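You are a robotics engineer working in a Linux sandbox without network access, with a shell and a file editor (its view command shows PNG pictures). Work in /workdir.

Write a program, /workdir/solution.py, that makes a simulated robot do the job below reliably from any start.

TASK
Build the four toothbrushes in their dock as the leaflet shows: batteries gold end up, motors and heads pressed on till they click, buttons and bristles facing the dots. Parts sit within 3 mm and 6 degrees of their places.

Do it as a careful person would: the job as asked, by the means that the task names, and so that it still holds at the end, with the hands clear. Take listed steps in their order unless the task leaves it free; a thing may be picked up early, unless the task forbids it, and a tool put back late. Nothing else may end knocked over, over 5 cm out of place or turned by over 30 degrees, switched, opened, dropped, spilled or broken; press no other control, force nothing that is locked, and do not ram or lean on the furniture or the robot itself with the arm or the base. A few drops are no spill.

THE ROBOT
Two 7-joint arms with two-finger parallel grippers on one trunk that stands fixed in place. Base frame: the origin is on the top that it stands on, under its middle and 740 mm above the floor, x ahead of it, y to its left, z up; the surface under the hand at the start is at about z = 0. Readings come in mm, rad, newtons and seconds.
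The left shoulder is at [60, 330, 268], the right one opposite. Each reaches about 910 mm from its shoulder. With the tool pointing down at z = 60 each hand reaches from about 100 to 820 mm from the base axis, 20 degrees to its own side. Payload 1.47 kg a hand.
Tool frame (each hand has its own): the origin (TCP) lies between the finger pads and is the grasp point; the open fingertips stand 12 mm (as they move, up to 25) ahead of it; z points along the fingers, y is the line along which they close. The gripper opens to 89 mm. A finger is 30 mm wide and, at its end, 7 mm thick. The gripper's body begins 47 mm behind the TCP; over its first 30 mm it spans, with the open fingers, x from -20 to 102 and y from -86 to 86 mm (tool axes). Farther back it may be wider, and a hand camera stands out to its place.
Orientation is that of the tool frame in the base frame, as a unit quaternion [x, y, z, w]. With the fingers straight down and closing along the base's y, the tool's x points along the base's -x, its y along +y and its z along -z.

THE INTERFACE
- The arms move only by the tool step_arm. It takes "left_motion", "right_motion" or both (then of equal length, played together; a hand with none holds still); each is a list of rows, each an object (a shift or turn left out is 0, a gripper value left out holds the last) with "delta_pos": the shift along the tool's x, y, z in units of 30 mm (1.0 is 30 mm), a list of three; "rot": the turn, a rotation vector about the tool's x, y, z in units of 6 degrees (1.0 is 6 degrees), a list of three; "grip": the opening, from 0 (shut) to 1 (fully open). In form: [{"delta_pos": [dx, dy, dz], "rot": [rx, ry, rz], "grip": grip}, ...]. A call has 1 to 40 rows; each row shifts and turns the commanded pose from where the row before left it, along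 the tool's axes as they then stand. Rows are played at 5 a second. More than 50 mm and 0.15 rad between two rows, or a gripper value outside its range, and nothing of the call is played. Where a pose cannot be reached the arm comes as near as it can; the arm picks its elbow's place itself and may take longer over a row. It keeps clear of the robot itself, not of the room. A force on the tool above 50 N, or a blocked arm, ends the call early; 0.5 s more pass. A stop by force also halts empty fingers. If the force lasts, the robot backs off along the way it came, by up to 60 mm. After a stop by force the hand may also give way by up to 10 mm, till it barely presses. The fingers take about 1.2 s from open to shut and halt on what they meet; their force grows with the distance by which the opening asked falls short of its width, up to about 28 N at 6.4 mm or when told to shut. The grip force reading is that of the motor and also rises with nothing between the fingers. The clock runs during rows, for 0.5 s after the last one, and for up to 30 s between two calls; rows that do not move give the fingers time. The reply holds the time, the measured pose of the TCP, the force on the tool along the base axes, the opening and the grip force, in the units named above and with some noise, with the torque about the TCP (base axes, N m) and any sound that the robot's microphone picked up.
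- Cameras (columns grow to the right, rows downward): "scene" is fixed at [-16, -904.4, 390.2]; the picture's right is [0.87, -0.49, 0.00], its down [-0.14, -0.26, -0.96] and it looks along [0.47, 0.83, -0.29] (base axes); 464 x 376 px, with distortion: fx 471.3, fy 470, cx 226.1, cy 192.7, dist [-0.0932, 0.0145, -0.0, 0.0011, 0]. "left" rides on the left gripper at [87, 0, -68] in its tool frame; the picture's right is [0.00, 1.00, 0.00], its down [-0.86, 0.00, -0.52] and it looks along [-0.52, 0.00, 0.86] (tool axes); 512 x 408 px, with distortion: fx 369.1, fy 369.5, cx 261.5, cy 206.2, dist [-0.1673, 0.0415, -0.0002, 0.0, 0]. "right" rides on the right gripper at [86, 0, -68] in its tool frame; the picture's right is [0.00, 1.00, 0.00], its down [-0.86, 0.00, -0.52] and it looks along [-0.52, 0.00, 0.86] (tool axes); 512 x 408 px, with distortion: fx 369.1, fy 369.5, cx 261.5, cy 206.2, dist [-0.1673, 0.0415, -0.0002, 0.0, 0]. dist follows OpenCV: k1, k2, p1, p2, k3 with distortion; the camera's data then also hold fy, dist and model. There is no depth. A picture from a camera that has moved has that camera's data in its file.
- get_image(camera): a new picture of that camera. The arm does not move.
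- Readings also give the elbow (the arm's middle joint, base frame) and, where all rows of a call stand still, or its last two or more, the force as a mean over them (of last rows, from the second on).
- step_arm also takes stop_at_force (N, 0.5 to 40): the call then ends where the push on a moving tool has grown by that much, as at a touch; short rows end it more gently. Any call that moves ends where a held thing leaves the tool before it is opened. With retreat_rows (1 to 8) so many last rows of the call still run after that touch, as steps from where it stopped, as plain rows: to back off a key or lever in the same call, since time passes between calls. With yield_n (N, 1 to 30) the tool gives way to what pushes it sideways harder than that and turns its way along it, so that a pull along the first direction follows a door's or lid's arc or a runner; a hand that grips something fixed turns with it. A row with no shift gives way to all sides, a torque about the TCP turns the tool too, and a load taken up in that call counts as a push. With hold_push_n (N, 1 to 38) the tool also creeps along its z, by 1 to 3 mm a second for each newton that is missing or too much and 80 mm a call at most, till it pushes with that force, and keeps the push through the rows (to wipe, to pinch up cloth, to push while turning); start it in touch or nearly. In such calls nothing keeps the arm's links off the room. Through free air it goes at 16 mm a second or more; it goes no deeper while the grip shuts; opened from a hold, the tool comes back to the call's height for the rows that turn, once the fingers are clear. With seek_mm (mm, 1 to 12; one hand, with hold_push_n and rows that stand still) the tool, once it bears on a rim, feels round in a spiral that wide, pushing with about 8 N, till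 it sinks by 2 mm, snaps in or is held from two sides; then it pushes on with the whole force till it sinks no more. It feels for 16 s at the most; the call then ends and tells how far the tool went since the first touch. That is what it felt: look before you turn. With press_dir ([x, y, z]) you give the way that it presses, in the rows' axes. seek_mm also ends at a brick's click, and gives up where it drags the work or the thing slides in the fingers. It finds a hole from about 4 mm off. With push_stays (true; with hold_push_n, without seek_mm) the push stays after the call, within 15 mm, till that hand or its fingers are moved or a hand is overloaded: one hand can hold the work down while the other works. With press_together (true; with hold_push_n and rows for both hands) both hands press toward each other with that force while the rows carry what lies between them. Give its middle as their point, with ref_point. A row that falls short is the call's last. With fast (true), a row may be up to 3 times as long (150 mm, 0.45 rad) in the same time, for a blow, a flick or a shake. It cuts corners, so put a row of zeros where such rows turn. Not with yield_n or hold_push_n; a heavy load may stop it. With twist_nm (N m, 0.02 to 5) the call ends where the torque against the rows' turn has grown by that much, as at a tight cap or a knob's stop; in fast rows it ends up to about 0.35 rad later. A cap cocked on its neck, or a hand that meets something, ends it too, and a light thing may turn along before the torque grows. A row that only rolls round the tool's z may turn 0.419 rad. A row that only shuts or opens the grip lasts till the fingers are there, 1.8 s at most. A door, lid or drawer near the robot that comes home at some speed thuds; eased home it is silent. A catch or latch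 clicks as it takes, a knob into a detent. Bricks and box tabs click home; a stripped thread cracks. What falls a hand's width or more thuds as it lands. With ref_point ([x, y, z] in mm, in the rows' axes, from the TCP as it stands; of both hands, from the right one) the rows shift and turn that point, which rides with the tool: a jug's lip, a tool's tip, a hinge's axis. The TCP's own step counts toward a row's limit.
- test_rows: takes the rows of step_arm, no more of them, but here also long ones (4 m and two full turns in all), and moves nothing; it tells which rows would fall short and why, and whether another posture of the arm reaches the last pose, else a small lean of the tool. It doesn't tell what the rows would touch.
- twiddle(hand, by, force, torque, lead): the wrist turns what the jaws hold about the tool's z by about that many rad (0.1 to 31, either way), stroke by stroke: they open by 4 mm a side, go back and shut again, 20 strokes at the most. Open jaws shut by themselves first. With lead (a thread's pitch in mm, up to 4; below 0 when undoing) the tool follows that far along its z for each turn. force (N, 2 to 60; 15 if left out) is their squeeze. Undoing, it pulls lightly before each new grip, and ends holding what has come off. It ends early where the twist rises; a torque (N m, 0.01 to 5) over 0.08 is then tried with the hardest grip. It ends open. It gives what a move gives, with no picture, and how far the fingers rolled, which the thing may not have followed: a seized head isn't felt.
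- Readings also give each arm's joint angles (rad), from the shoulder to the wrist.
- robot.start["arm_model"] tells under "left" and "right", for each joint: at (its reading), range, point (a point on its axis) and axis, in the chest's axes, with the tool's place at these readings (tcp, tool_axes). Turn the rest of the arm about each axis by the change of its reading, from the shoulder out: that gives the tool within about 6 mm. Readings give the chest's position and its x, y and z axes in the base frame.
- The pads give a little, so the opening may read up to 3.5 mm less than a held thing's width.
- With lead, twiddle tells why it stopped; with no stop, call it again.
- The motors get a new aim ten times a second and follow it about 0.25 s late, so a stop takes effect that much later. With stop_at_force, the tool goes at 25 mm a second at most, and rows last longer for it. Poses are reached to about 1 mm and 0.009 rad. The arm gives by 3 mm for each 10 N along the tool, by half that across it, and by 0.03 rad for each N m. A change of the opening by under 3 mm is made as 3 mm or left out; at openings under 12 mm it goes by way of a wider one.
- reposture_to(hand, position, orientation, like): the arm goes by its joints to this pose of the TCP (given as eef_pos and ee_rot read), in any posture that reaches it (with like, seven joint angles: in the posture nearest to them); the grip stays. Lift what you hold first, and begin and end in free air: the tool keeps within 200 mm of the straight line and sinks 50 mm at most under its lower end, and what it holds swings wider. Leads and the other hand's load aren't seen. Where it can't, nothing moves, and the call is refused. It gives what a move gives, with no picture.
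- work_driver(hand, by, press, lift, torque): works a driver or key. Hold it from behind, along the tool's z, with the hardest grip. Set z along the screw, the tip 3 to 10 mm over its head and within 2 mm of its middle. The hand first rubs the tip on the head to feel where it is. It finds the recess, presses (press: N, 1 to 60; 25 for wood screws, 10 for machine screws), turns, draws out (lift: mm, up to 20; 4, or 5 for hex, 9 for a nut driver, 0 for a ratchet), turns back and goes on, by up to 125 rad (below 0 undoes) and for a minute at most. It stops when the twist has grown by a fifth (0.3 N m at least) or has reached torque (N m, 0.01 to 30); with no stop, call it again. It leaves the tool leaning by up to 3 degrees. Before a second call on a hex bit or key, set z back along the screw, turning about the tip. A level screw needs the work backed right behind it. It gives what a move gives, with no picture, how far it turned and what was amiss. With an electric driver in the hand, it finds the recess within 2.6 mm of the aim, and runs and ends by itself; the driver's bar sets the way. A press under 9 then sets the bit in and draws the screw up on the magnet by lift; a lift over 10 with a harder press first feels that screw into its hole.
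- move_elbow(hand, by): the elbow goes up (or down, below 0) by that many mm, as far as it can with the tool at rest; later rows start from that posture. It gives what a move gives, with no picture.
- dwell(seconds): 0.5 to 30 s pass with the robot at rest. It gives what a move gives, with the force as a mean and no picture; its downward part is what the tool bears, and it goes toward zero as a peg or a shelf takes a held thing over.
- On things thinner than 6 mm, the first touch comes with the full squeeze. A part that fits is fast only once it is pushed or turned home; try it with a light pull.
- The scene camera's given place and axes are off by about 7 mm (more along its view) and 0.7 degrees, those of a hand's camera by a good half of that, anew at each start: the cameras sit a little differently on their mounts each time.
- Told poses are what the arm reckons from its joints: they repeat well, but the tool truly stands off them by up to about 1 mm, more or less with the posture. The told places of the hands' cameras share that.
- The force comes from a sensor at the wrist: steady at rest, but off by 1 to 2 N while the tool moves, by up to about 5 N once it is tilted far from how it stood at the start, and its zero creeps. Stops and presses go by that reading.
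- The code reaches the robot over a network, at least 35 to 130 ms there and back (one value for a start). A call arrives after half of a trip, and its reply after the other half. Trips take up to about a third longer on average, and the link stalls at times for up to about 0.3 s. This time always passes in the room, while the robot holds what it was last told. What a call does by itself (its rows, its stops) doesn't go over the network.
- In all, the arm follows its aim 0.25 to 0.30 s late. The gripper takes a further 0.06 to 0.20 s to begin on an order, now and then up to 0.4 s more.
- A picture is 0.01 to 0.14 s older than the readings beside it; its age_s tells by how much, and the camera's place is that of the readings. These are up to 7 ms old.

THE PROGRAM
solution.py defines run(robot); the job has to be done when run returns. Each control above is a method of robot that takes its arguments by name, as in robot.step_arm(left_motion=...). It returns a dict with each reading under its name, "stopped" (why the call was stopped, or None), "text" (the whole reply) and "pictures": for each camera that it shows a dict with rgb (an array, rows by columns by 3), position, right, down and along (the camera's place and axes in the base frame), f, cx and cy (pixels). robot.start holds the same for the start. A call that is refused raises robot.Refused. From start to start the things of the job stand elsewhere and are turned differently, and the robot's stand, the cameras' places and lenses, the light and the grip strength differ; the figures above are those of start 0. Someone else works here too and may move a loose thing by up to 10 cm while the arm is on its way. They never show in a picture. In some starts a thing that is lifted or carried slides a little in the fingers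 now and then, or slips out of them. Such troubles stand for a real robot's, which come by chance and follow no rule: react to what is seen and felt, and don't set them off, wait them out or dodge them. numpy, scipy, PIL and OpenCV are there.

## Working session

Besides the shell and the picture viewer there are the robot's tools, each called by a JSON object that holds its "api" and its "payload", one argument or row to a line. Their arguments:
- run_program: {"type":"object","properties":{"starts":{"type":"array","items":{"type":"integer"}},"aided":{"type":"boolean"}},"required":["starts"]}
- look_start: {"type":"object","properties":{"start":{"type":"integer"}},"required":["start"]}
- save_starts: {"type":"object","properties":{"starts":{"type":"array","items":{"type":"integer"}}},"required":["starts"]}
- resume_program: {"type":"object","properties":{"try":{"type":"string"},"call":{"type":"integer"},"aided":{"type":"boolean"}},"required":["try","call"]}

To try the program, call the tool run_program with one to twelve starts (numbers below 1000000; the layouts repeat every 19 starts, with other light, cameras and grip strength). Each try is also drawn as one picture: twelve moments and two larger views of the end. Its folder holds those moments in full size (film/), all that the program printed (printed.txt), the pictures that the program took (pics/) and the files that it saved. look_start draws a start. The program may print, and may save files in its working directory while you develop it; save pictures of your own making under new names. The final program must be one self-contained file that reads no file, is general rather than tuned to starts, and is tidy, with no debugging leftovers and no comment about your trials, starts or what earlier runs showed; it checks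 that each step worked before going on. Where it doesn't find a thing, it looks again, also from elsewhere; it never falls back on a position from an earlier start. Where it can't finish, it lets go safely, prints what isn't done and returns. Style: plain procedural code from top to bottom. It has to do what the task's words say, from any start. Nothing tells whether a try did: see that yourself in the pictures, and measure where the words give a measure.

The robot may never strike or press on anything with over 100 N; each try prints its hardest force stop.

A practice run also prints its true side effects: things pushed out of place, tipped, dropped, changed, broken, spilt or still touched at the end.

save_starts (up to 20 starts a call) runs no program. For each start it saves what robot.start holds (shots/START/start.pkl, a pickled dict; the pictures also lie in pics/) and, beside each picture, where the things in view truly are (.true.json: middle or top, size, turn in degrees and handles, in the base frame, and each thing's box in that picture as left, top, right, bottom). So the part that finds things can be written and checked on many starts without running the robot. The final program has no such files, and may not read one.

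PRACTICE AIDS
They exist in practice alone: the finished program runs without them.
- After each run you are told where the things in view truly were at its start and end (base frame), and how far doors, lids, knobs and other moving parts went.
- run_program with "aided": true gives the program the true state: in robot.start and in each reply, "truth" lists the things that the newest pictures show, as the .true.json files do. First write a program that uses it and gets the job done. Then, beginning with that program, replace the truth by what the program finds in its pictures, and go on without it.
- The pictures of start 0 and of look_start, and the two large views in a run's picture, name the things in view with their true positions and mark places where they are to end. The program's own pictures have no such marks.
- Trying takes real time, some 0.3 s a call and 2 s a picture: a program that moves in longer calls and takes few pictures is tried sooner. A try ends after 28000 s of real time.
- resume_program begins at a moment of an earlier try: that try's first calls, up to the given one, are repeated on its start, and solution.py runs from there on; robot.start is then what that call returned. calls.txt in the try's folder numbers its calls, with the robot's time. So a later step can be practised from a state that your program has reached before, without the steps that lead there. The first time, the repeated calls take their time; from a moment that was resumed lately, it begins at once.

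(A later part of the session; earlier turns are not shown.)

```bash
cd /workdir; cat src/30_find.py
```

```text
# ---------------------------------------------------------------- finding things

def cylinder_outline(band, foot, R, eye, share):
    axis = R[:, None, :, 2]
    along = ((eye - foot) * axis).sum(2, keepdims=True)
    near = eye - foot - along * axis + 1e-6
    graze = np.arccos(np.minimum(band.radius / np.linalg.norm(near, axis=2, keepdims=True), 0.95))
    near = unit(near)
    beside = np.cross(axis, near)
    for side in (-1, 1):
        radial = np.cos(graze) * near + side * np.sin(graze) * beside
        yield foot + band.radius * radial + (band.low + share * (band.high - band.low)) * axis, axis * (band.high - band.low), radial
    for side, height, shows in zip((-1, 1), (band.low, band.high), band.ends):
        facing = side * (along - height) > 0
        angle = np.where(facing & shows, np.pi + (2 * share - 1) * (np.pi - graze), (2 * share - 1) * graze)
        radial = np.cos(angle) * near + np.sin(angle) * beside
        yield (foot + band.radius * radial + height * axis, np.cross(axis, radial) * np.pi * band.radius,
               np.where(facing & (not shows), -radial, radial) + side * axis)


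def box_outline(band, foot, R, eye, share):
    axes, half = R.transpose(2, 0, 1)[:, :, None], (*band.box, (band.high - band.low) / 2)
    centre = foot + axes[2] * (band.low + band.high) / 2
    for i, j, k in ((0, 1, 2), (1, 2, 0), (2, 0, 1)):
        for one, two in itertools.product((-axes[j], axes[j]), (-axes[k], axes[k])):
            edge = centre + half[j] * one + half[k] * two
            on_outline = ((eye - edge) * one).sum(2, keepdims=True) * ((eye - edge) * two).sum(2, keepdims=True) < 0
            yield edge + (1.6 * share[::2] - 0.7) * half[i] * axes[i], 3 * half[i] * axes[i] * on_outline, one + two


def outline(band, p, R, eye, count=6):
    """Points round a band as seen from the eye, for many poses: places, outward directions, lengths in view."""
    foot, share = (p + R[:, :, :2] @ band.shift)[:, None], (np.arange(count)[:, None] + 0.5) / count
    pieces = [np.broadcast_arrays(*piece) for piece in (box_outline if band.box else cylinder_outline)(band, foot, R, eye, share)]
    points, tangents, outward = (np.concatenate(column, 1) for column in zip(*pieces))
    normal = np.cross(tangents, unit(points - eye))
    sign = np.sign((normal * outward).sum(2, keepdims=True))
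    return points, unit(normal) * sign, np.linalg.norm(normal, axis=2)


def likeness(kind, colour, p, R, views, masks, soft=2.0):
    """How well the part's paints lie inside its outline and not outside, for many poses; 1 is perfect."""
    total, count = np.zeros(len(p)), np.full(len(p), 0.5)
    for view, mask in zip(views, masks):
        rows = np.flatnonzero(sample(view['lab'], project(view, p + R[:, :, 2] * BODY[kind] / 2)[:, None]).any((1, 2)))
        gain, seen, whole = 0, 0, 0
        for band in SHAPES[kind] if len(rows) else ():
            if band.paint:
                image = unlike(view, colour if band.paint == 'own' else band.paint)
                points, normal, length = outline(band, p[rows], R[rows], view['p'], 5)
                inner = project(view, points - normal * min(soft, 0.35 * band.radius, 2 if kind == 'ring' else soft))
                outer = project(view, points + normal * soft)
                length = length * (0.4 if band.paint == 'white' else 1)
                weight = length * sample(mask, inner)
                inside, outside = sample(image, inner), 0.4 + (sample(image, outer) - 0.4) * sample(mask, outer)
                gain += (weight * (outside - inside) / (outside + 2 * inside + 0.08)).sum(1)
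                seen, whole = seen + weight.sum(1), whole + length.sum(1)
        if len(rows):
            total[rows] += gain / whole
            count[rows] += seen / whole
    return total / count


def resting(kind, x):
    """Poses of a part at rest, from rows of: x and y of its middle, heading, tilt, roll and the ground's height."""
    R = about_z(x[:, 2]) @ about_y(x[:, 3]) @ about_z(x[:, 4])
    centre = x[:, :3] * [1, 1, 0]
    rise = np.abs(R[:, 2, 2])
    centre[:, 2] = x[:, 5] + rise * BODY[kind] / 2 + np.sqrt(1 - rise ** 2) * SHAPES[kind][0].radius
    return centre - R[:, :, 2] * BODY[kind] / 2, R


def plan_grid(centre, half_size, z, mm):
    return grid(np.arange(-half_size[0], half_size[0], mm) + centre[0],
                np.arange(-half_size[1], half_size[1], mm) + centre[1], [z])[:, :, 0]


def may_hold_part(X):
    """False for points inside the robot's posts, the leaflet or the towel."""
    ok = np.ones(X.shape[:-1], bool)
    for post in POSTS + FLANGES:
        ok &= np.linalg.norm(X[..., :2] - post.shift, axis=-1) > post.radius
    local = (X - S['leaflet'][0]) @ S['leaflet'][1]
    ok &= (local[..., 0] < LEAFLET_LEAN * local[..., 2]) | (np.abs(local[..., 1]) > LEAFLET_WIDTH / 2)
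    for outline_xy in S['cloths']:
        cover = np.zeros((400, 800), np.float32)
        cv2.fillPoly(cover, [(outline_xy[:, ::-1] / 2.5 + [400, 50]).astype(np.int32)], 1)
        ok &= sample(cover, X[..., 1::-1] / 2.5 + [400, 50]) < 0.5
    return ok


def search(part, views, centre, half_size):
    """The likeliest pose of a part in a region of the table, where no other known part is, and its score."""
    kind, colour = part['kind'], part['colour']
    masks = [open_to_view(view, others(part)) for view in views]
    for view, mask in zip(views, masks):
        for dot in DOTS:
            blank(mask, view, (dot + 9 * circle(12)) @ S['dock'][1].T + S['dock'][0], 1)
    band = SHAPES[kind][-1 if kind == 'head' else 0]
    height = (band.low + band.high) / 2
    plan = plan_grid(centre, half_size, 0, 3)
    plan[..., 2] = ground(plan)

    def grounds_near(X):
        return ground(X[:, None] + (3 if kind == 'ring' else 8) * circle(4))

    def layer(band, z):
        images = [paint_map(view, colour if band.paint == 'own' else band.paint) for view in views]
        paint = from_above(views, images, masks, plan + z * UP)
        return cv2.GaussianBlur(paint, (0, 0), band.radius / 5) - cv2.GaussianBlur(paint, (0, 0), band.radius / 1.5)

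    standing = layer(band, height) + (layer(SHAPES[kind][1], 44) if kind == 'battery' else 0)
    ways = [(standing, [0], 20), (layer(band, band.radius), [90], 14), (layer(band, 0.7 * (height + band.radius)), [30, 55], 5)]
    if kind in ('battery', 'motor'):
        ways.append((layer(band, BODY[kind] - height), [180], 8))
    starts = []
    for paint, tilts, count in ways:
        peaks = np.argwhere((paint == cv2.dilate(paint, np.ones((5, 5)))) & (paint > 0.03) & may_hold_part(plan))
        peaks = plan[tuple(peaks[np.argsort(-paint[tuple(peaks.T)])[:count]].T)]
        for tilt in tilts:
            yaws = range(0, 360, 20) if 0 < tilt < 180 or kind == 'head' else [0]
            for yaw, roll in itertools.product(yaws, (0, 90, 180, 270) if kind == 'head' and tilt else [0]):
                offset = about_z(yaw) @ about_y(tilt) @ about_z(roll) @ [*band.shift, height - BODY[kind] / 2]
                for spot, levels in zip(peaks - offset, grounds_near(peaks - offset)):
                    starts += [[*spot[:2], yaw, tilt, roll, level] for level in set(levels)]
    if not starts:
        return {'score': 0}

    def score(x, soft):
        p, R = resting(kind, x)
        centres = p + R[:, :, 2] * BODY[kind] / 2
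        possible = may_hold_part(centres[:, None])[:, 0] & (grounds_near(centres) == x[:, 5:]).any(1)
        for decoy in S['decoys']:
            possible &= np.linalg.norm(centres - decoy, axis=1) > 20
        at_step = np.ptp(ground(centres[:, None] + 0.5 * max(BODY[kind], 24) * circle(8)), axis=1) > 0
        doubt = np.where(x[:, 3] % 90 == 0, 0, np.where(at_step, 0.05, 0.25))
        doubt += (kind == 'head') * 0.2 * (x[:, 3] != 0)
        return likeness(kind, colour, p, R, views, masks, soft) * (1 - doubt) * possible

    x = np.array(starts)
    scores = score(x, 4)
    way = np.where(x[:, 3] % 90 == 0, x[:, 3], 45)
    x = np.concatenate([x[way == w][np.argsort(-scores[way == w])[:6]] for w in np.unique(way)])
    for soft, step, keep in ((3.5, 1, 6), (2, 0.5, 3), (2, 0.2, 1)):
        spread = step * np.array([[5, 5, 12 * (kind == 'head' or tilt % 180 != 0), 10 * (tilt % 90 != 0), 0, 0]
                                  for tilt in x[:, 3]])
        x, scores = climb(lambda rows: score(rows, soft), x, spread, 5)
        x = x[np.argsort(-scores)[:keep]]
        slides = np.c_[about_z(x[:, 2])[:, :2, 0], np.zeros((len(x), 4))] * BODY[kind] * step
        trials = x[:, None] + slides[:, None] * np.repeat(np.linspace(-0.4, 0.4, 17), 2)[:, None]
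        trials[:, ::2, 5] = np.where(x[:, 5:] == 0, BOARD_TOP, 0)
        scores = score(trials.reshape(-1, 6), soft).reshape(len(x), -1)
        x, scores = trials[np.arange(len(x)), scores.argmax(1)], scores.max(1)
    p, R = resting(kind, x)
    return {'p': p[0], 'R': R[0], 'score': scores[0]}


def fit_edges(bands, p, R, views, masks, axes, give, reaches=(6, 3, 2)):
    """Moves a pose till the bands' outlines lie on the pictures' edges.

    'give' tells how far it may be off: mm along the columns of 'axes' and degrees about them, at the bands' middle.
    Gives the pose and the share of the outline that found its edge."""
    pivot = p + R[:, 2] * (bands[0].low + bands[-1].high) / 2
    give = np.array(give, float) * np.repeat([1, np.pi / 180], 3)
    x, agreed = np.zeros(6), 0

    def moved(x):
        spin = Rotation.from_rotvec(axes @ (x * give)[3:]).as_matrix()
        return pivot + spin @ (p - pivot) + axes @ (x * give)[:3], spin @ R

    for reach in reaches:
        p_now, R_now = moved(x)
        edges = []
        for view, mask in zip(views, masks):
            lines = [outline(band, p_now[None], R_now[None], view['p'], 16) for band in bands]
            points, normal, length = (np.concatenate([line[i][0] for line in lines]) for i in range(3))
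            pixels, across, strength = find_edges(view, points, normal, reach)
            shown = np.sqrt(np.minimum(length / 30, 2)) * (sample(mask, project(view, points)) > 0.9)
            edges.append((view, (points - p_now) @ R_now, pixels, across, shown, np.clip(strength / 8 - 0.3, 0, 1)))
        shown, clear = (np.concatenate([edge[i] for edge in edges]) for i in (4, 5))

        def errors(x):
            p_try, R_try = moved(x)
            return np.concatenate([((project(view, local @ R_try.T + p_try) - pixels) * across).sum(1)
                                   for view, local, pixels, across, _, _ in edges])

        for scale in reach * np.array([1, 0.5, 0.3, 0.25]):
            error = errors(x)
            slope = np.stack([errors(x + 0.01 * step) - error for step in np.eye(6)], 1) / 0.01
            weight = shown * clear / (1 + (error / scale) ** 2) / 1.5
            x += np.linalg.lstsq(np.r_[slope * weight[:, None], np.eye(6)], -np.r_[error * weight, x], rcond=None)[0]
        agreed = (shown ** 2 * clear * (np.abs(errors(x)) < 1)).sum() / max((shown ** 2).sum(), 1e-6)
    return *moved(x), agreed


def find_leaflet(views):
    """The middle of the leaflet's foot and the way it leans, from where it hides the wooden table."""
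    masks = [open_to_view(view) for view in views]
    woods = [paint_map(view, 'wood') for view in views]
    half = LEAFLET_WIDTH / 2
    foot = grid([0], np.linspace(-half + 8, half - 8, 30), [0]).reshape(-1, 3)
    sides = np.array([[LEAFLET_LEAN * z, side * half, z] for side in (-1, 1) for z in range(4, 60, 6)])
    outward = np.r_[np.tile([-1, 0, 0], (len(foot), 1)), np.sign(sides) * [0, 1, 0]]

    def score(x, soft):
        frames = about_z(x[:, 2]).transpose(0, 2, 1)
        outer, inner = ((np.r_[foot, sides] + k * soft * outward) @ frames + x[:, None] * [1, 1, 0] for k in (1, -1))
        return (from_above(views, woods, masks, outer) - from_above(views, woods, masks, inner)).mean(1)

    centre, R = S['board']
    x = grid(np.arange(165, 260, 6), np.arange(-120, 121, 12), np.arange(-12, 13, 3)).reshape(-1, 3)
    x = np.c_[((x * [1, 1, 0]) @ R.T + centre)[:, :2], x[:, 2] + heading(R[:, 0])]
    x = x[np.argsort(-score(x, 8))[:6]]
    x, scores = climb(lambda rows: score(rows, 3), x, np.tile([4, 10, 1.5], (len(x), 1)), 10, 40)
    best = x[scores.argmax()]
    return best * [1, 1, 0], about_z(best[2])


def find_cloths(views):
    """Outlines of the patches of a part's colour that are too large for a part."""
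    X = plan_grid(S['board'][0], (420, 660), 15, 3)
    masks = [open_to_view(view) for view in views]
    cloths = []
    for colour in COLOURS:
        patch = (from_above(views, [paint_map(view, colour) for view in views], masks, X) > 0.35).astype(np.uint8)
        patch = cv2.morphologyEx(patch, cv2.MORPH_CLOSE, np.ones((2, 2)))
        patch = cv2.morphologyEx(patch, cv2.MORPH_OPEN, cv2.getStructuringElement(cv2.MORPH_ELLIPSE, (19, 19)))
        for contour in cv2.findContours(patch, cv2.RETR_EXTERNAL, cv2.CHAIN_APPROX_SIMPLE)[0]:
            cloths.append(X[contour[:, 0, 1], contour[:, 0, 0], :2])
    return cloths


def find_parts(views, parts):
    """Finds these parts anywhere on the table, the clearest first, so that no two share a place."""
    for part in parts:
        part['state'] = 'lost'
    region = (S['board'][0], (400, 620))
    guesses = [search(part, views, *region) for part in parts]
    while max(guess['score'] for guess in guesses) > FAINT:
        best = int(np.argmax([guess['score'] for guess in guesses]))
        parts[best].update(guesses[best], state='loose')
        guesses[best] = {'score': 0}
        for i, guess in enumerate(guesses):
            if guess['score'] and np.linalg.norm(middle({**parts[i], **guess}) - middle(parts[best])) < 60:
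                guesses[i] = search(parts[i], views, *region)


def refine(part, views, give=2):
    """Fits a loose part's pose to the edges in these pictures."""
    masks = [open_to_view(view, in_front(part)) for view in views]
    if abs(part['R'][2, 2]) > 0.9999:
        gives = (give, give, 0.2, 0, 0, 2 * give ** 2 * (part['kind'] == 'head'))
    else:
        gives = (give, give, 0.7 * give, *[(4 if part['kind'] == 'ring' else 1.5) * give] * 3)
    part['p'], part['R'], _ = fit_edges(SHAPES[part['kind']], part['p'], part['R'], views, masks, np.eye(3), gives)


def shows(part, views, fingers=True):
    """How well these pictures show the part in its pose."""
    masks = [open_to_view(view, others(part), fingers) for view in views]
    return likeness(part['kind'], part['colour'], part['p'][None], part['R'][None], views, masks)[0]


def turn_over(part):
    part['p'], part['R'] = part['p'] + part['R'][:, 2] * BODY[part['kind']], part['R'] @ np.diag([1, -1, -1])


def bore_shows(handle, views, known):
    """How clearly the pictures show a bore in the handle's upper end: above 0 if they do, 0 if that end is hidden."""
    end, radial = handle['p'] + 78 * handle['R'][:, 2], circle(32) @ handle['R'].T
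    total, count = 0, 0.05
    for view in views:
        facing = unit(view['p'] - end) @ handle['R'][:, 2]
        seen = sample(open_to_view(view, known), project(view, end + 8 * radial))
        if facing > 0.3:
            inner, outer = (sample(view['lab'], project(view, end + radius * radial)) for radius in (6, 10))
            contrast = np.median(np.linalg.norm(inner - outer, axis=1))
            total, count = total + facing * seen.mean() * np.clip(contrast / 5 - 1, -1, 1), count + facing * seen.mean()
    return total / count


def on_edges(bands, p, R, view, mask):
    """How much of the bands' outline lies on edges of the picture that run the same way, for many poses."""
    dy, dx = np.gradient(cv2.GaussianBlur(view['lab'], (0, 0), 1.3), axis=(0, 1))
    slopes = np.stack([(dx * dx).sum(2), 2 * (dx * dy).sum(2), (dy * dy).sum(2)], 2)
    slopes /= cv2.GaussianBlur(slopes[..., 0] + slopes[..., 2], (0, 0), 3.3)[..., None] + 0.6
    lines = [outline(band, p, R, view['p'], 7) for band in bands]
    points, normal, length = (np.concatenate(column, 1) for column in zip(*lines))
    pixels = project(view, points)
    across = unit(project(view, points + 0.1 * normal) - pixels)
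    strength = np.sqrt(np.maximum((sample(slopes, pixels) * across[..., [0, 0, 1]] * across[..., [0, 1, 1]]).sum(2), 0))
    weight = np.minimum(length, 25) * sample(mask, pixels)
    return (weight * strength).sum(1) / (weight.sum(1) + 20)


def painted(part, p, R, view, lowest=0):
    """How much of the part's side shows its own colour toward the camera, from this far up; for many poses."""
    band = SHAPES[part['kind']][part['kind'] == 'battery']
    axis = R[:, None, :, 2]
    X = p[:, None] + axis * np.linspace(max(band.low, lowest), band.high, 14)[1:-1, None]
    facing = unit(np.cross(axis, np.cross(view['p'] - X, axis)))
    pixels = project(view, np.concatenate([X + band.radius * unit(facing + k * np.cross(axis, facing)) for k in (-0.5, 0, 0.5)], 1))
    return sample(paint_map(view, part['colour']), pixels).mean(1)


def fit_held(part, view):
    """Finds how the held part sits in the fingers, where it may have slid down and tipped since it was last seen."""
    (tool_p, tool_R), grasp = view['tool'], part['grasp']
    bands, mask = SHAPES[part['kind']] + BORES.get(part['kind'], []), open_to_view(view, fingers=False)

    def fitted():
        foot, turned = grasp['in_hand']
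        p, R, _ = fit_edges(bands, tool_p + tool_R @ foot, tool_R @ turned, [view], [mask], tool_R,
                            (0.15, 0.4, 0.1, 0.05, 0.1, 0), (5, 3, 2))
        part.update(p=p, R=R)
        grasp['seen'] = ((p - tool_p) @ tool_R, tool_R.T @ R)

    def slid(x, foot, turned):
        tip = about_y(x[:, 1])
        return pads + tip @ (foot - pads) + x * [1, 0, 1], tip @ turned

    fitted()
    pads = (fingertip(grasp['width']) - 12) * UP
    downs = unit(np.linspace(grasp['down'], -tool_R[2], 13) * [1, 0, 1])
    upright = np.abs(downs @ grasp['in_hand'][1][:, 2]).min() > 0.97
    slides = np.unique((np.arange(0, 20, 0.5)[:, None, None] * downs).round().reshape(-1, 3), axis=0)
    x = np.concatenate([slides + [0, tip, 0] for tip in ([0] if upright else range(-18, 19, 3))])
    feet, frames = slid(x, *grasp['seen'])
    p, R = tool_p + feet @ tool_R.T, tool_R @ frames
    scores = (on_edges(bands, p, R, view, mask) + 0.5 * likeness(part['kind'], part['colour'], p, R, [view], [mask], 1)
              + 0.4 * painted(part, p, R, view))
    size = np.linalg.norm(x * [1, S.get('w', 0.7), 1], axis=1)
    best = np.argmax(scores - 0.006 * size - 0.05 * (size > 1.5))
    if size[best] > 1.5:
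        grasp['in_hand'] = tuple(one[0] for one in slid(x[best:best + 1], *grasp['in_hand']))
        fitted()
    grasp['down'] = -tool_R[2]


def fit_dock(views):
    """Fits the dock's pose to its dots and open holes, and tells how well they agree with the pictures."""
    filled = {part['hole'] for part in others() if part['state'] == 'docked'}
    marks = [Band(0, 0, 8, shift=dot[:2]) for dot in DOTS]
    marks += [Band(0, 0, 13.3, shift=HOLES[hole, :2]) for hole in range(4) if hole not in filled]
    masks = [open_to_view(view, others() + [S['held']] * bool(S['held'])) for view in views]
    p, R, agreed = fit_edges(marks, *S['dock'], views, masks, np.eye(3), (2, 2, 0, 0, 0, 1), (8, 4, 2))
    if agreed > 0.4:
        shift_dock(p, R)
    return agreed > 0.4


def shift_dock(p, R):
    spin = R @ S['dock'][1].T
    for part in others():
        if part['state'] == 'docked':
            part['p'], part['R'] = p + spin @ (part['p'] - S['dock'][0]), spin @ part['R']
    S['dock'] = (p, R)


def place_of(part, z):
    """The point at this height over the part's hole."""
    return (S['dock'][0] + S['dock'][1] @ HOLES[part['hole']]) * [1, 1, 0] + z * UP


def part_below(part):
    """The part that this one goes on or in, or None for a handle."""
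    stack = [other for other in S['parts'] if other['hole'] == part['hole']]
    return dict(zip(SHAPES, [None] + stack))[part['kind']]


def fit_target(part, view):
    """Where the thing stands that the held part is to go on or in, and whether the picture shows it there."""
    guess = place_of(part, 0) if part['kind'] == 'handle' else part_below(part)['p'] * [1, 1, 0]
    mask = open_to_view(view, [part] + in_front(part))
    sight = unit(view['p'] - place_of(part, PLACES[part['kind']].rim))
    p, _, agreed = fit_edges(PLACES[part['kind']].target, guess, np.eye(3), [view], [mask], about_z(heading(sight)),
                             (0.1 + sight[2] ** 2, 1.2, 0, 0, 0, 0))
    return (p, True) if agreed > 0.3 else (guess, False)


def fit_seated(part, view):
    """Fits a part to a picture of its place, and tells whether it sits there."""
    place = PLACES[part['kind']]
    p, R = place_of(part, place.seat), S['dock'][1] @ about_z(180)
    hidden = max(place.shoulder - place.seat, 0)
    bands = [band._replace(low=max(band.low, hidden), ends=(False, band.ends[1]))
             for band in SHAPES[part['kind']] if band.high > hidden]
    mask = open_to_view(view, in_front(part))
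    found, _, agreed = fit_edges(bands, p, R, [view], [mask], np.eye(3), (0.6, 0.6, 3, 0, 0, 0), (8, 4, 2))
    part.update(p=found * [1, 1, 0] + place.seat * UP, R=R)
    S['note']('seated', name(part), (found - p).round(1), round(agreed, 2), painted(part, p[None], R[None], view, hidden).round(2))
    return agreed > 0.2 and found[2] < place.seat + 3.5 and painted(part, p[None], R[None], view, hidden)[0] > 0.2


def button_bearing(motor, view):
    """The heading of a standing motor's button, or None if the picture does not show it."""
    body = [Band(5, 37, 12.5, ends=NEITHER), Band(37, 43, 12.5, ends=NEITHER), Band(56, 74, 1.7)]
    p, _, _ = fit_edges(body, motor['p'], np.eye(3), [view], [open_to_view(view, fingers=False)], np.eye(3), (1, 1, 0.3, 0, 0, 0))
    bearings = heading(view['p'] - p) + np.arange(-60, 60.1, 0.5)
    X = grid([14.2], np.linspace(-4.2, 4.2, 22), [BUTTON]).reshape(-1, 3) @ about_z(bearings).transpose(0, 2, 1) + p
    before_body = np.clip(12.3 - np.abs(np.cross(unit((X - view['p']) * [1, 1, 0]), X - p)[..., 2]), 0, 1)
    below, here, above = (sample(view['lab'], project(view, X + z * UP)) for z in (-10, 0, 10))
    contrast = np.minimum(np.linalg.norm(here - below, axis=2), np.linalg.norm(here - above, axis=2))
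    score = (np.clip(contrast / 10 - 0.7, 0, 1) * before_body).sum(1) / (before_body.sum(1) + 3)
    if score.max() < 0.5:
        return None
    return np.average(bearings, weights=np.maximum(score - 0.6 * score.max(), 0))
```

```bash
cd /workdir; cat src/40_arm.py src/50_look.py
```

```text
# ---------------------------------------------------------------- what is in the way

def surface(p, R, bands):
    """Points on these bands, about 3 mm apart."""
    points = []
    for band in bands:
        rim = band.radius * circle(max(6, round(2 * band.radius)))
        for z in np.linspace(band.low, band.high, round((band.high - band.low) / 3) + 2):
            points.append(rim + [*band.shift, z])
        points += [rim[::2] / 2 + [*band.shift, z] for z in (band.low, band.high)]
    return np.concatenate(points) @ R.T + p


def top_edges(frame, xs, ys):
    along_x, along_y = grid(np.arange(*xs, 3), ys, [0]), grid(xs, np.arange(*ys, 3), [0])
    return np.r_[along_x.reshape(-1, 3), along_y.reshape(-1, 3)] @ frame[1].T + frame[0]


def arm_balls(hand, q):
    """Balls (x, y, z, radius) that fill the forearm and the wrist, for each posture."""
    p, R, joints, _ = forward(hand, q)
    centres = [joints[:, 3] + (joints[:, 4] - joints[:, 3]) * share for share in np.linspace(0, 1, 8)]
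    centres += [p - R[:, :, 2] * back for back in (175, 210, 245, 270)]
    return np.concatenate([np.stack(centres, 1), np.full((len(q), len(centres), 1), 48)], 2)


def whole_arm(hand):
    """Balls that fill this arm as it stands, from the shoulder to the fingers."""
    q = joint_angles(hand)[None]
    (p,), (R,), (joints,), _ = forward(hand, q)
    centres = np.r_[np.linspace(joints[1], joints[3], 7), np.array([[0, 0, -20], [0, 0, -70], [0, 0, -120], EYE]) @ R.T + p]
    return np.r_[arm_balls(hand, q)[0], np.c_[centres, np.full(len(centres), 55)]]


def obstacles(hand, spot=None, but=None):
    """Balls on all that the hand must not touch; they lie closer together round the spot."""
    points = [surface(part['p'], part['R'], SHAPES[part['kind']]) for part in others(but)]
    points += [top_edges(S['dock'], (-50, 34), (-125, 125)), top_edges(S['board'], (-155, 155), (-420, 420))]
    points += [surface(*S['board'], FIXTURES), surface(0, np.eye(3), FLANGES)]
    sheet = grid([0], np.arange(-LEAFLET_WIDTH / 2 - 6, LEAFLET_WIDTH / 2 + 7, 3), np.arange(0, LEAFLET_HEIGHT + 6, 3))
    sheet[..., 0] = LEAFLET_LEAN * sheet[..., 2] - 2
    points += [sheet.reshape(-1, 3) @ S['leaflet'][1].T + S['leaflet'][0]]
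    points += [np.c_[cloth, np.full(len(cloth), z)] for cloth in S['cloths'] for z in (5, 20, 35, 50)]
    points = np.concatenate(points)
    keep = np.arange(len(points)) % 7 == 0
    if spot is not None:
        keep |= np.linalg.norm(points - spot, axis=1) < 70
    balls = [np.c_[points[keep], np.zeros(keep.sum())], whole_arm(OTHER[hand])]
    balls += [[[*post.shift, z, post.radius] for z in np.arange(0, post.high, 15)] for post in POSTS]
    return np.concatenate(balls)


def gripper_boxes(opening):
    """The gripper as boxes in the tool's frame: lower corners, upper corners and the room that each wants."""
    half, tip = opening / 2, fingertip(opening)
    fingers = [((-15, half, tip - 40), (15, half + 7, tip), 0), ((-9, half, tip - 42), (9, half + 13, tip - 10), 0),
               ((-12, half, tip - 60), (12, half + 30, tip - 38), 1), ((-10, 0, -90), (10, 52 + 0.4 * opening, -35), 2)]
    boxes = fingers + [((a[0], -b[1], a[2]), (b[0], -a[1], b[2]), room) for a, b, room in fingers]
    boxes += [((-22, -51, -80), (34, 51, -47), 2), ((-38, -51, -160), (38, 51, -80), 3),
              ((-58, -18, -122), (-35, 18, -83), 3), ((35, -18, -110), (111, 18, -64), 5)]
    return [np.array(column, float) for column in zip(*boxes)]


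def gripper_gap(p, R, boxes, balls):
    """The least distance between the gripper and the balls, up to 30 mm."""
    local = (balls[:, :3] - p) @ R
    near = (np.abs(local - [26, 0, -67]) < balls[:, 3:] + [115, 120, 123]).all(1)
    local = local[near, None]
    distance = np.linalg.norm(np.maximum(np.maximum(boxes[0] - local, local - boxes[1]), 0), axis=2)
    return (distance - balls[near, 3:] - boxes[2]).min(initial=30)


def ground_gap(p, R, boxes):
    """The gripper's least height over table, board and dock, for each of these points."""
    corners = np.array([[np.where(upper, high, low) for upper in itertools.product((0, 1), repeat=3)]
                        for low, high in zip(*boxes[:2])]).reshape(-1, 3)
    X = p[:, None] + corners @ R.T
    return (X[..., 2] - ground(X) - np.repeat(boxes[2], 8)).min(1)


def ball_gap(these, those):
    return (cdist(these[:, :3], those[:, :3]) - these[:, 3:] - those[:, 3]).min()


# ---------------------------------------------------------------- moving the arms

def call(control, **arguments):
    """Runs one of the robot's controls, keeps its readings and notes a click of the part at work."""
    S['last'] = getattr(S['robot'], control)(**arguments)
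    if 'snap' in S['last']['text']:
        S['at_work']['clicked'] = True
    return S['last']


def pose(hand):
    return np.array(S['last'][hand + '_eef_pos']), Rotation.from_quat(S['last'][hand + '_ee_rot']).as_matrix()


def joint_angles(hand):
    return np.array(S['last'][hand + '_joint angles'])


def opening_of(hand):
    return S['last'][hand + '_opening']


def holds(hand):
    return S['held'] is not None and S['held']['hand'] == hand


def forward(hand, q):
    """For each posture: the tool's pose, and a point and the axis of each joint."""
    model = S['model'][hand]
    R, shift = np.tile(np.eye(3), (len(q), 1, 1)), np.tile(S['chest'], (len(q), 1))
    points, axes = [], []
    for j, (point, axis) in enumerate(zip(model['point'], model['axis'])):
        points.append(R @ point + shift)
        axes.append(R @ axis)
        R = R @ turn(axis, q[:, j] - model['at'][j])
        shift = points[-1] - R @ point
    return R @ model['tcp'] + shift, R @ np.transpose(model['tool_axes']), np.stack(points, 1), np.stack(axes, 1)


def solve(hand, q, p, R, free=1, rounds=12):
    """Moves each posture's free joints till the tool has this pose; gives them and their room to the joints' limits."""
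    for _ in range(rounds):
        tool_p, tool_R, points, axes = forward(hand, q)
        error = np.c_[(p - tool_p) / 300, Rotation.from_matrix(R @ tool_R.transpose(0, 2, 1)).as_rotvec()]
        J = np.concatenate([np.cross(axes, tool_p[:, None] - points) / 300, axes], 2).transpose(0, 2, 1) * free
        step = (J.transpose(0, 2, 1) @ np.linalg.solve(J @ J.transpose(0, 2, 1) + np.eye(6) / 1000, error[..., None]))[..., 0]
        q = q + step / np.maximum(1, 2 * np.abs(step).max(1, keepdims=True))
    low, high = np.transpose(S['model'][hand]['range'])
    q = (q - (low + high) / 2 + np.pi) % (2 * np.pi) - np.pi + (low + high) / 2
    return q, np.where(np.linalg.norm(error, axis=1) < 0.002, np.minimum(q - low, high - q).min(1), -1)


def posture(hand, p, R, balls, rise=0):
    """A good posture for the pose raised by 'rise', from which the tool can go down to it; or None."""
    model = S['model'][hand]
    wrist = p - 250 * R[:, 2] - model['point'][0] - S['chest']
    bearing = np.radians(heading(wrist)) * model['axis'][0][2]
    q = np.array([[bearing - 0.7 * swivel, -0.2, swivel, 2.1, *bend, 0] for swivel in np.arange(-1.5, 1.6, 0.5)
                  for bend in ((0, 1), (1.5, 1), (-1.5, 1), (0, -1))])
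    _, tool_R, _, axes = forward(hand, q)
    q[:, 6] = np.arctan2((np.cross(tool_R[:, :, 0], R[:, 0]) * axes[:, 6]).sum(1), tool_R[:, :, 0] @ R[:, 0])
    lower, room = solve(hand, q, p, R, np.arange(7) != 2, 22)
    upper, upper_room = solve(hand, lower, p + rise * UP, R, 1, 6)
    room = np.minimum.reduce([room, upper_room, 2 - np.abs(lower[:, 4]), np.abs(lower[:, 5]), lower[:, 1] + 1.3])
    cost = np.abs(lower[:, 2]) + 0.3 * np.abs(lower[:, 4]) + 5 * np.maximum(0.4 - room, 0)
    for i in np.argsort(cost):
        if room[i] > 0.08 and ball_gap(arm_balls(hand, np.array([lower[i], upper[i]])).reshape(-1, 4), balls) > 10:
            return upper[i]
    return None


def rows_to(hand, p, R, mm):
    start_p, start_R = pose(hand)
    spin = Rotation.from_matrix(start_R.T @ R).as_rotvec()
    count = int(max(np.linalg.norm(p - start_p) / mm, np.linalg.norm(spin) / 0.14)) + 1
    return [{'delta_pos': ((p - start_p) @ start_R @ turn(spin, np.linalg.norm(spin) * i / count) / count / 30).tolist(),
             'rot': (np.degrees(spin) / count / 6).tolist()} for i in range(count)]


def move(hand, p, R=None, mm=30, **options):
    """Moves the tool in a straight line, so many mm a row; tells whether something stopped it."""
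    rows = rows_to(hand, p, pose(hand)[1] if R is None else R, mm)
    for i in range(0, len(rows), 40):
        if call('step_arm', **{hand + '_motion': rows[i:i + 40]}, **options)['stopped']:
            return True
    return False


def lift(hand, mm):
    move(hand, pose(hand)[0] + mm * UP)
    check_hold()


def settle(hand, p, R):
    """Brings the tool as near to a pose as the joints' friction allows."""
    move(hand, p, R, 5, stop_at_force=6)
    for _ in range(4):
        error = p - pose(hand)[0]
        if np.linalg.norm(error[:2]) < 0.3 or np.linalg.norm(error) > 3:
            break
        move(hand, pose(hand)[0] + 0.6 * error)


def set_opening(hand, mm):
    if abs(opening_of(hand) - mm) > 1.5:
        call('step_arm', **{hand + '_motion': [{'grip': min(mm / 89, 1)}]})


def path_is_clear(hand, path, balls):
    boxes = gripper_boxes(opening_of(hand))
    p, R, _, _ = forward(hand, path)
    bodies = arm_balls(hand, path)
    for i in range(len(path)):
        gap = min(gripper_gap(p[i], R[i], boxes, balls), ground_gap(p[i:i + 1] - CLUTTER * UP, R[i], boxes)[0] + BOARD_TOP)
        if holds(hand):
            load = S['held']['grasp']['in_hand']
            centres = (load[0] + np.linspace(0, 76, 7)[:, None] * load[1][:, 2]) @ R[i].T + p[i]
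            gap = min(gap, ball_gap(np.c_[centres, np.full(7, 12)], balls), centres[:, 2].min() - CLUTTER)
        if gap < 18 or ball_gap(bodies[i], balls) < 8:
            return False
    return True


def swing(hand, q):
    """Goes to a posture by the joints, in stretches that keep to the path that was checked."""
    start = joint_angles(hand)
    for goal in np.linspace(start, q, int(np.abs(q - start)[:6].max() / 0.9) + 2)[1:]:
        points, frames, _, _ = forward(hand, np.linspace(joint_angles(hand), goal, 7)[1:])
        try:
            call('reposture_to', hand=hand, position=points[-1].tolist(), like=goal.tolist(),
                 orientation=Rotation.from_matrix(frames[-1]).as_quat().tolist())
        except S['robot'].Refused:
            for p, R in zip(points, frames):
                if move(hand, p, R):
                    break
        check_hold()
        if S['last']['stopped']:
            raise Trouble(f'the {hand} arm was stopped on its way')


def travel(hand, p, R, rise=0):
    """Goes up, across and down to 'rise' above a pose, as low as is safe; tells whether it got there."""
    balls = obstacles(hand)
    q, (start_p, start_R) = posture(hand, p, R, balls, rise), pose(hand)
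    if q is None:
        return False
    p = p + rise * UP
    for level in range(100, 451, 35):
        up, down = max(level - start_p[2], 0), max(level - p[2], 0)
        (first,), _ = solve(hand, joint_angles(hand)[None], start_p + up * UP, start_R)
        (last,), room = solve(hand, q[None], p + down * UP, R)
        if room[0] > 0.03 and path_is_clear(hand, np.linspace(first, last, int(np.abs(last - first).max() * 8) + 8), balls):
            if up:
                lift(hand, up)
            swing(hand, last)
            if down and np.linalg.norm(pose(hand)[0] - p - down * UP) < 12:
                move(hand, p, R, 20, stop_at_force=6)
                check_hold()
            return np.linalg.norm(pose(hand)[0] - p) < 8
    return False


def park(hand):
    """Takes an arm out of the way, to its own side."""
    p, R = np.array([260., 560 * SIDE[hand], 380]), about_z(45 * SIDE[hand]) @ DOWN
    for _ in range(3):
        if np.linalg.norm(pose(hand)[0] - p) < 10 or travel(hand, p, R):
            return
        start = pose(hand)[0]
        move(hand, start + 50 * UP + 25 * unit((p - start) * [1, 1, 0]), stop_at_force=6)
    raise Trouble(f'the {hand} arm finds no way back')


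def reach(hand, p, R, rise=0):
    """Takes the tool to 'rise' above a pose, if it can go on from there to the pose; tells whether it did."""
    park(OTHER[hand])
    if not travel(hand, p, R, rise):
        return False
    return not rise or 'every row is in reach' in S['robot'].test_rows(**{hand + '_motion': rows_to(hand, p, R, 30)})['text']


def check_hold():
    """Notices when the held part has left the fingers."""
    part = S['held']
    if part and opening_of(part['hand']) < part['grasp']['width'] - 4:
        part['state'], S['held'] = 'lost', None
        raise Trouble(f'the {name(part)} slipped out of the fingers')


# ---------------------------------------------------------------- looking

def picture(hand):
    call('dwell', seconds=0.5)
    return make_view(S['robot'].get_image(camera=hand)['pictures'][hand], hand, pose(hand), opening_of(hand))


def look_from(hand, eye, target, yaw):
    """A picture with the camera at 'eye' and the target clear of the fingers, or None if the hand can't go there."""
    along = unit(target - eye)
    across = unit(np.cross(along, np.cross(about_z(yaw)[:, 1], along)))
    R = np.stack([np.cross(across, along), across, along], 1) @ about_y(21)
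    p = eye - R @ EYE
    boxes = gripper_boxes(89)
    park(OTHER[hand])
    if gripper_gap(p, R, boxes, obstacles(hand)) < 22 or ground_gap(p[None], R, boxes)[0] < 60 or not reach(hand, p, R):
        return None
    set_opening(hand, 89)
    return picture(hand)


def look_round(hand, target, bearings, distance=200, tilt=33):
    """Pictures of a point from about these sides, by this hand or, where it cannot get there, by the other."""
    hands, views = [one for one in (hand, OTHER[hand]) if not holds(one)], []
    for bearing in bearings:
        for one, farther, aside, twist in itertools.product(hands, (0, 40, 90), (0, 30, -30), (0, 50, -50)):
            eye = target + (distance + farther) * about_z(bearing + aside) @ about_y(tilt) @ UP
            view = look_from(one, eye, target, bearing + aside + twist + 180)
            if view:
                views.append(view)
                break
    return views


def survey_views(hand):
    """Pictures of this hand's half of the table, from slightly other places each time."""
    views = []
    for y, eye_x, target_x in ((80, -30, -120), (80, 20, 150), (260, 20, 150), (260, -30, -120), (440, -30, -120), (440, 20, 150)):
        station = S['board'][0] + [-32, SIDE[hand] * y, 0] + RANDOM.uniform(-25, 25, 3) * [1, 1, 0]
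        yaw = SIDE[hand] * np.clip((SIDE[hand] * station[1] - 180) * 0.12, 0, 45)
        views.append(look_from(hand, station + [eye_x, 0, 400], station + [target_x, 0, 0], yaw))
    return [view for view in views if view]


def find_dock(hand, centre, span):
    """Looks for the dock from high above, round this point."""
    for dx, dy in ((0, 0), (-70, 0), (0, 130), (0, -130), (70, 0)):
        view = look_from(hand, centre + [dx - 40, dy, 420], centre + [dx, dy, 0], 0)
        if view:
            score, dock = match_dock(view, centre + [dx, dy, 0], span, range(-36, 37, 4), [0], 3)
            if score > (0.4 if others() else 0.6):
                shift_dock(*dock)
                return view
    raise Trouble('the dock was not found')


def check_dock(hand):
    """Makes sure that the dock is where it is thought to be."""
    for _ in range(3):
        views = look_round(hand, S['dock'][0], (180,), 270, 25)
        if views and fit_dock(views):
            return
        find_dock(hand, S['dock'][0], 120)
    raise Trouble('the dock does not show clearly')


def get_bearings():
    """Finds the dock, sets both cameras right by it, and then finds everything else."""
    find_dock('right', S['dock'][0], 170)
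    views = []
    for hand in ('left', 'right'):
        side = SIDE[hand]
        S['board'] = (S['dock'][0] + S['dock'][1] @ [32, 0, BOARD_TOP - DOCK_TOP], S['dock'][1])
        close = []
        for higher in (0, 40, 80):
            for x, y, yaw in ((-130, 0, 0), (0, 60, 10), (0, 110, 90), (40, 0, 180), (0, -90, 235)):
                eye = S['dock'][0] + [x, side * y, 225 + higher]
                close.append(look_from(hand, eye, S['dock'][0], side * yaw))
            close.append(look_from(hand, S['dock'][0] + [-30, side * 60, 330], S['dock'][0] + [-60, side * 110, 0], 0))
            close = [view for view in close if view]
            if calibrate(hand, close):
                break
        else:
            raise Trouble(f'the {hand} camera does not show the dock well enough')
        wide = survey_views(hand)
        balance(hand, close + wide)
        views += close + wide
    S['board'] = (S['dock'][0] + S['dock'][1] @ [32, 0, BOARD_TOP - DOCK_TOP], S['dock'][1])
    S['leaflet'], S['cloths'] = find_leaflet(views), find_cloths(views)
    for hole, colour in enumerate(read_dots(views)):
        for kind, paint in zip(SHAPES, (colour, 'gold', colour, RING_FOR[colour], colour)):
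            S['parts'].append({'kind': kind, 'colour': paint, 'hole': hole, 'state': 'lost', 'setbacks': 0, 'clicked': False, 'done': False})
    find_parts(views, S['parts'])


def survey():
    """Looks over the whole table again for all parts that are not yet in the dock."""
    views = survey_views('left') + survey_views('right')
    check_dock('right')
    S['cloths'] = find_cloths(views)
    find_parts(views, [part for part in S['parts'] if part['state'] != 'docked'])
    S['decoys'] = []


def nearer_hand(X):
    return 'left' if X[1] > 0 else 'right'


def inspect(part):
    """Takes a close look at a loose part and its neighbours; searches for it if it is not where it was."""
    for _ in range(5):
        if part['state'] == 'lost':
            survey()
        if part['state'] == 'lost':
            continue
        spot = middle(part)
        bearings = heading(part['R'][:, 2]) + np.array([0, 180, 90]) if abs(part['R'][2, 2]) < 0.95 else (180, 60, -60)
        views = look_round(nearer_hand(spot), spot, bearings)
        found = search(part, views, spot, (30, 30)) if len(views) > 1 else {'score': 0}
        if found['score'] > CLEAR:
            part.update(found)
            refine(part, views)
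            if part['kind'] == 'handle':
                other_way = dict(part)
                turn_over(other_way)
                if bore_shows(part, views, others(part)) < bore_shows(other_way, views, others(part)):
                    turn_over(part)
            for other in others(part):
                if other['state'] == 'loose' and np.linalg.norm(middle(other) - spot) < 110:
                    found = search(other, views, middle(other), (20, 20))
                    if found['score'] > CLEAR:
                        other.update(found)
            return
        found = search(part, views, spot, (140, 140)) if views else found
        if found['score'] > CLEAR:
            part.update(found)
        else:
            part['state'] = 'lost'
            S['decoys'].append(spot)
    raise Trouble(f'the {name(part)} was not found')
```

```bash
cd /workdir; cat src/60_plan.py
```

```text
# ---------------------------------------------------------------- choosing grips and places

def grip_lines(part):
    """The lines along which the pads can bear on a part: start, direction, the tool's headings, measures, cost."""
    kind, p, R = part['kind'], part['p'], part['R']
    if abs(R[2, 2]) > 0.99:
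        yaws = heading(R[:, 0]) + np.array([0, 180]) if kind == 'head' else np.arange(0, 360, 15)
        return [(p, R[:, 2], yaws, GRIPS[kind], 0)]
    yaws = heading(R[:, 2]) + np.array([0, 180])
    if kind == 'head' and abs(R[2, 0]) < 0.6:
        return [(p + 4.5 * R[:, 0], R[:, 2], yaws, GRIPS[kind]._replace(width=14), 0)]
    lines = [(p, R[:, 2], yaws, GRIPS[kind], 0)]
    if kind != 'head' and abs(R[2, 2]) < (0.3 if kind == 'ring' else 0.12):
        length, radius = SHAPES[kind][-1].high, SHAPES[kind][0].radius
        by_ends = Grip(length, radius - 5, radius + (10 if kind == 'ring' else 5), 0, 99)
        lines.append((p + R[:, 2] * length / 2 - radius * UP, UP, yaws + 90, by_ends, 0 if kind == 'ring' else 4))
    return lines


def pad_places(start, direction, grip, R, direct):
    """Points for a tool with this orientation at which the pads bear well on the line, and what each costs."""
    axis, tip = direction @ R, fingertip(grip.width)
    offsets = grid(np.arange(-24, 24.1, 2), [0], tip - np.arange(-14, 38, 1)).reshape(-1, 3)
    foot = offsets - axis * (grip.low + grip.high) / 2
    along = np.arange(0.5, grip.high)
    X = foot[:, None] + along[:, None] * axis
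    covered = (np.abs(X[..., 0]) < 15) & (X[..., 2] < tip) & (X[..., 2] > tip - 40)
    bearing = covered & (along > grip.low)
    contact = bearing.sum(1)
    under = ((grid([-15, 15], [0], [tip, tip - 40]).reshape(4, 3) - foot[:, None]) @ axis).min(1)
    off_centre = np.abs((X[..., 0] * bearing).sum(1)) / np.maximum(contact, 1)
    cost = 0.25 * np.maximum(min(20, grip.high - grip.low) - contact, 0) + 0.12 * off_centre
    ok = contact >= min(8, (grip.high - grip.low) / 2)
    if grip is GRIPS['motor']:
        cost += 2.5 * (covered & (np.abs(along - BUTTON) < 4)).any(1)
    if grip.least == 99 and grip.width > 10:
        ok &= (contact >= grip.high - grip.low - 1) & (off_centre < 11)
    if direct:
        ok &= under >= grip.least
        cost += 0.08 * np.abs(under - grip.best)
    else:
        cost += 0.03 * np.abs(X[:, len(along) // 2, 0]) + 0.03 * np.abs(X[:, len(along) // 2, 2] - tip + 10)
    return -foot[ok] @ R.T + start, cost[ok]


def lean_to_stand(in_hand):
    """How far the tool leans when the held part stands upright."""
    return np.degrees(np.arccos(np.clip(-in_hand[1][2, 2], -1, 1)))


def grasps(part, balls, direct):
    """Ways to grip a part that touch nothing else, the best first; if 'direct', only those fit for its place."""
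    found = []
    for start, direction, yaws, grip, extra in grip_lines(part):
        pitches = np.arange(-60, 61, 15) if len(yaws) > 2 else np.arange(-60, 61, 7.5)
        for yaw, pitch in itertools.product(yaws, pitches):
            R = about_z(yaw) @ about_y(pitch) @ DOWN
            lean = lean_to_stand((None, R.T @ part['R']))
            if direct and lean > {'head': 4, 'ring': 25}.get(part['kind'], 61):
                continue
            points, costs = pad_places(start, direction, grip, R, direct)
            costs = costs + extra + (pitch / 30) ** 2 + direct * (lean / 30) ** 2 + abs(wrap(yaw)) / 400
            costs += 3 * (direct and abs(unit(EYE - 10 * UP) @ R.T @ part['R'][:, 2]) > 0.92)  # seen end on, a slide is hard to tell
            choices = []
            for play in (min(16, 89 - grip.width), 9):
                boxes = gripper_boxes(grip.width + play)
                free = np.flatnonzero(ground_gap(points, R, boxes) > 1.2)
                free = free[np.argsort(costs[free])]
                for i in np.r_[free[:2], free[2:300:12]].astype(int):
                    cost = costs[i] + (play == 9) * 0.7
                    if choices and cost > min(choices)[0]:
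                        break
                    gap = gripper_gap(points[i], R, boxes, balls)
                    if gap > 1.8:
                        choices.append((cost + 0.5 * max(8 - gap, 0), i, play))
            if choices:
                cost, i, play = min(choices)
                found.append({'cost': cost, 'p': points[i], 'R': R, 'width': grip.width, 'opening': grip.width + play,
                              'in_hand': ((part['p'] - points[i]) @ R, R.T @ part['R']), 'down': -R[2]})
    return sorted(found, key=lambda grasp: grasp['cost'] + RANDOM.uniform(0, 0.8 * part['setbacks']))


def levelled(up):
    """The tool's orientation, at heading 0, at which this direction of the tool's frame points up."""
    return DOWN @ Rotation.align_vectors([-UP], [up])[0].as_matrix()


def lowest_height(part, grasp):
    """How far down the held part's lower end can go in its place before the fingers meet something."""
    place, tip = PLACES[part['kind']], fingertip(grasp['width'])
    under = ((grid([-15, 15], [0], [tip]).reshape(2, 3) - grasp['in_hand'][0]) @ grasp['in_hand'][1][:, 2]).min()
    return max(place.seat, place.shoulder + (0.3 if part['kind'] == 'ring' else 2) - under)


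def dock_poses(hand, part, grasp, balls):
    """Poses of the tool that hold the part in its place and can be reached, the best first."""
    foot, turned = grasp['in_hand']
    level, front = levelled(turned[:, 2]), heading(-S['dock'][1][:, 0])
    yaws = [front - heading(level @ turned[:, 0])] if part['kind'] == 'head' else front + np.arange(0, 360, 15)
    boxes, choices = gripper_boxes(grasp['width'] + 10), []
    for yaw in yaws:
        R = about_z(yaw) @ level
        p = place_of(part, lowest_height(part, grasp)) - R @ foot
        gap = gripper_gap(p + 6 * UP, R, boxes, balls)
        if gap > 2 and ground_gap(p[None], R, boxes)[0] > 0:
            choices.append((abs(wrap(yaw)) / 60 + 0.5 * max(6 - gap, 0), p, R))
    for _, p, R in sorted(choices, key=lambda choice: choice[0]):
        if posture(hand, p, R, balls, 60) is not None:
            yield p, R


def free_spots(hand, balls):
    """Level spots on this hand's side with room all round, the best first."""
    spots = plan_grid(S['board'][0] + [-60, 0, 0], (220, 480), 0, 20).reshape(-1, 3)
    spots[:, 2] = ground(spots)
    spots = spots[(spots[:, 2] < DOCK_TOP) & (spots[:, 1] * SIDE[hand] > -120) & may_hold_part(spots[None])[0]]
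    room = (cdist(spots[:, :2], balls[:, :2]) - balls[:, 3])[:, balls[:, 2] < 200].min(1)
    cost = -np.minimum(room, 70) + np.linalg.norm(spots - [380, 150 * SIDE[hand], 0], axis=1) / 20
    chosen = []
    for i in np.argsort(cost):
        if len(chosen) < 4 and room[i] > 25 and all(np.linalg.norm(spots[i] - spot) > 70 for spot in chosen):
            chosen.append(spots[i])
    return chosen


def rest_poses(hand, part, grasp, balls):
    """Poses of the tool for setting the held part down in the open: standing if the grip allows it, else lying."""
    kind, (foot, turned) = part['kind'], grasp['in_hand']
    axis, lean = turned[:, 2], lean_to_stand(grasp['in_hand'])
    if kind == 'ring':
        axis, lean = (axis, lean) if lean < 90 else (-axis, 180 - lean)
        up = turn(np.cross(-UP, axis + [1e-6, 0, 0]), np.radians(min(lean, 38))) @ -UP
    else:
        up = axis if lean < 61 else unit(axis * axis[2] - UP + [1e-6, 0, 0])
    if up[2] > -0.48:
        return
    rise = abs(axis @ up)
    height = rise * BODY[kind] / 2 + np.sqrt(max(1 - rise ** 2, 0)) * SHAPES[kind][0].radius
    boxes = gripper_boxes(grasp['width'] + 10)
    for spot, yaw in itertools.product(free_spots(hand, balls), (0, 180, 90, -90, 45, -45, 135, -135)):
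        R = about_z(yaw) @ levelled(up)
        p = spot + height * UP - R @ (foot + turned[:, 2] * BODY[kind] / 2)
        drop = max(1 - ground_gap(p[None], R, boxes)[0], 0)
        p = p + drop * UP
        body = surface(p + R @ foot, R @ turned, SHAPES[kind])[::9]
        if (drop < (12 if kind == 'ring' else 2 if rise > 0.9 else 6) and gripper_gap(p, R, boxes, balls) > 6
                and ball_gap(np.c_[body, np.zeros(len(body))], balls) > 15 and posture(hand, p, R, balls, 50) is not None):
            yield p, R


def ways_to_take(part, aims):
    """Hands and grips for a part, a few for each aim: True is to put it in its place, False to set it down."""
    first = nearer_hand(middle(part))
    for direct, hand in itertools.product(aims, (first, OTHER[first])):
        if np.linalg.norm(middle(part)[:2] - S['model'][hand]['point'][0][:2]) > 800:
            continue
        park(OTHER[hand])
        balls = obstacles(hand, middle(part))
        around = obstacles(hand, place_of(part, PLACES[part['kind']].rim), part)
        ways = grasps(part, balls, direct)
        if direct:
            ways = [grasp for grasp in ways if grasp['cost'] < 10.5]
        else:
            ways.sort(key=lambda grasp: lean_to_stand(grasp['in_hand']) > 61 and part['kind'] != 'ring')
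        good = (grasp for grasp in ways[:80] if posture(hand, grasp['p'], grasp['R'], balls, HOVER) is not None
                and next((dock_poses if direct else rest_poses)(hand, part, grasp, around), None))
        for grasp in itertools.islice(good, 4):
            yield hand, grasp, direct


def suits_next_grip(part, p, R):
    """Whether the part, set down from this pose of the tool, could then be gripped for its place."""
    foot, turned = part['grasp']['in_hand']
    rested = {**part, 'p': p + R @ foot, 'R': R @ turned}
    if part['kind'] == 'ring' or rested['R'][2, 2] > 0.9:
        return True
    balls = obstacles(part['hand'], middle(rested))
    return any(posture(part['hand'], grasp['p'], grasp['R'], balls, HOVER) is not None
               for grasp in grasps(rested, balls, True) if grasp['cost'] < 8)
```

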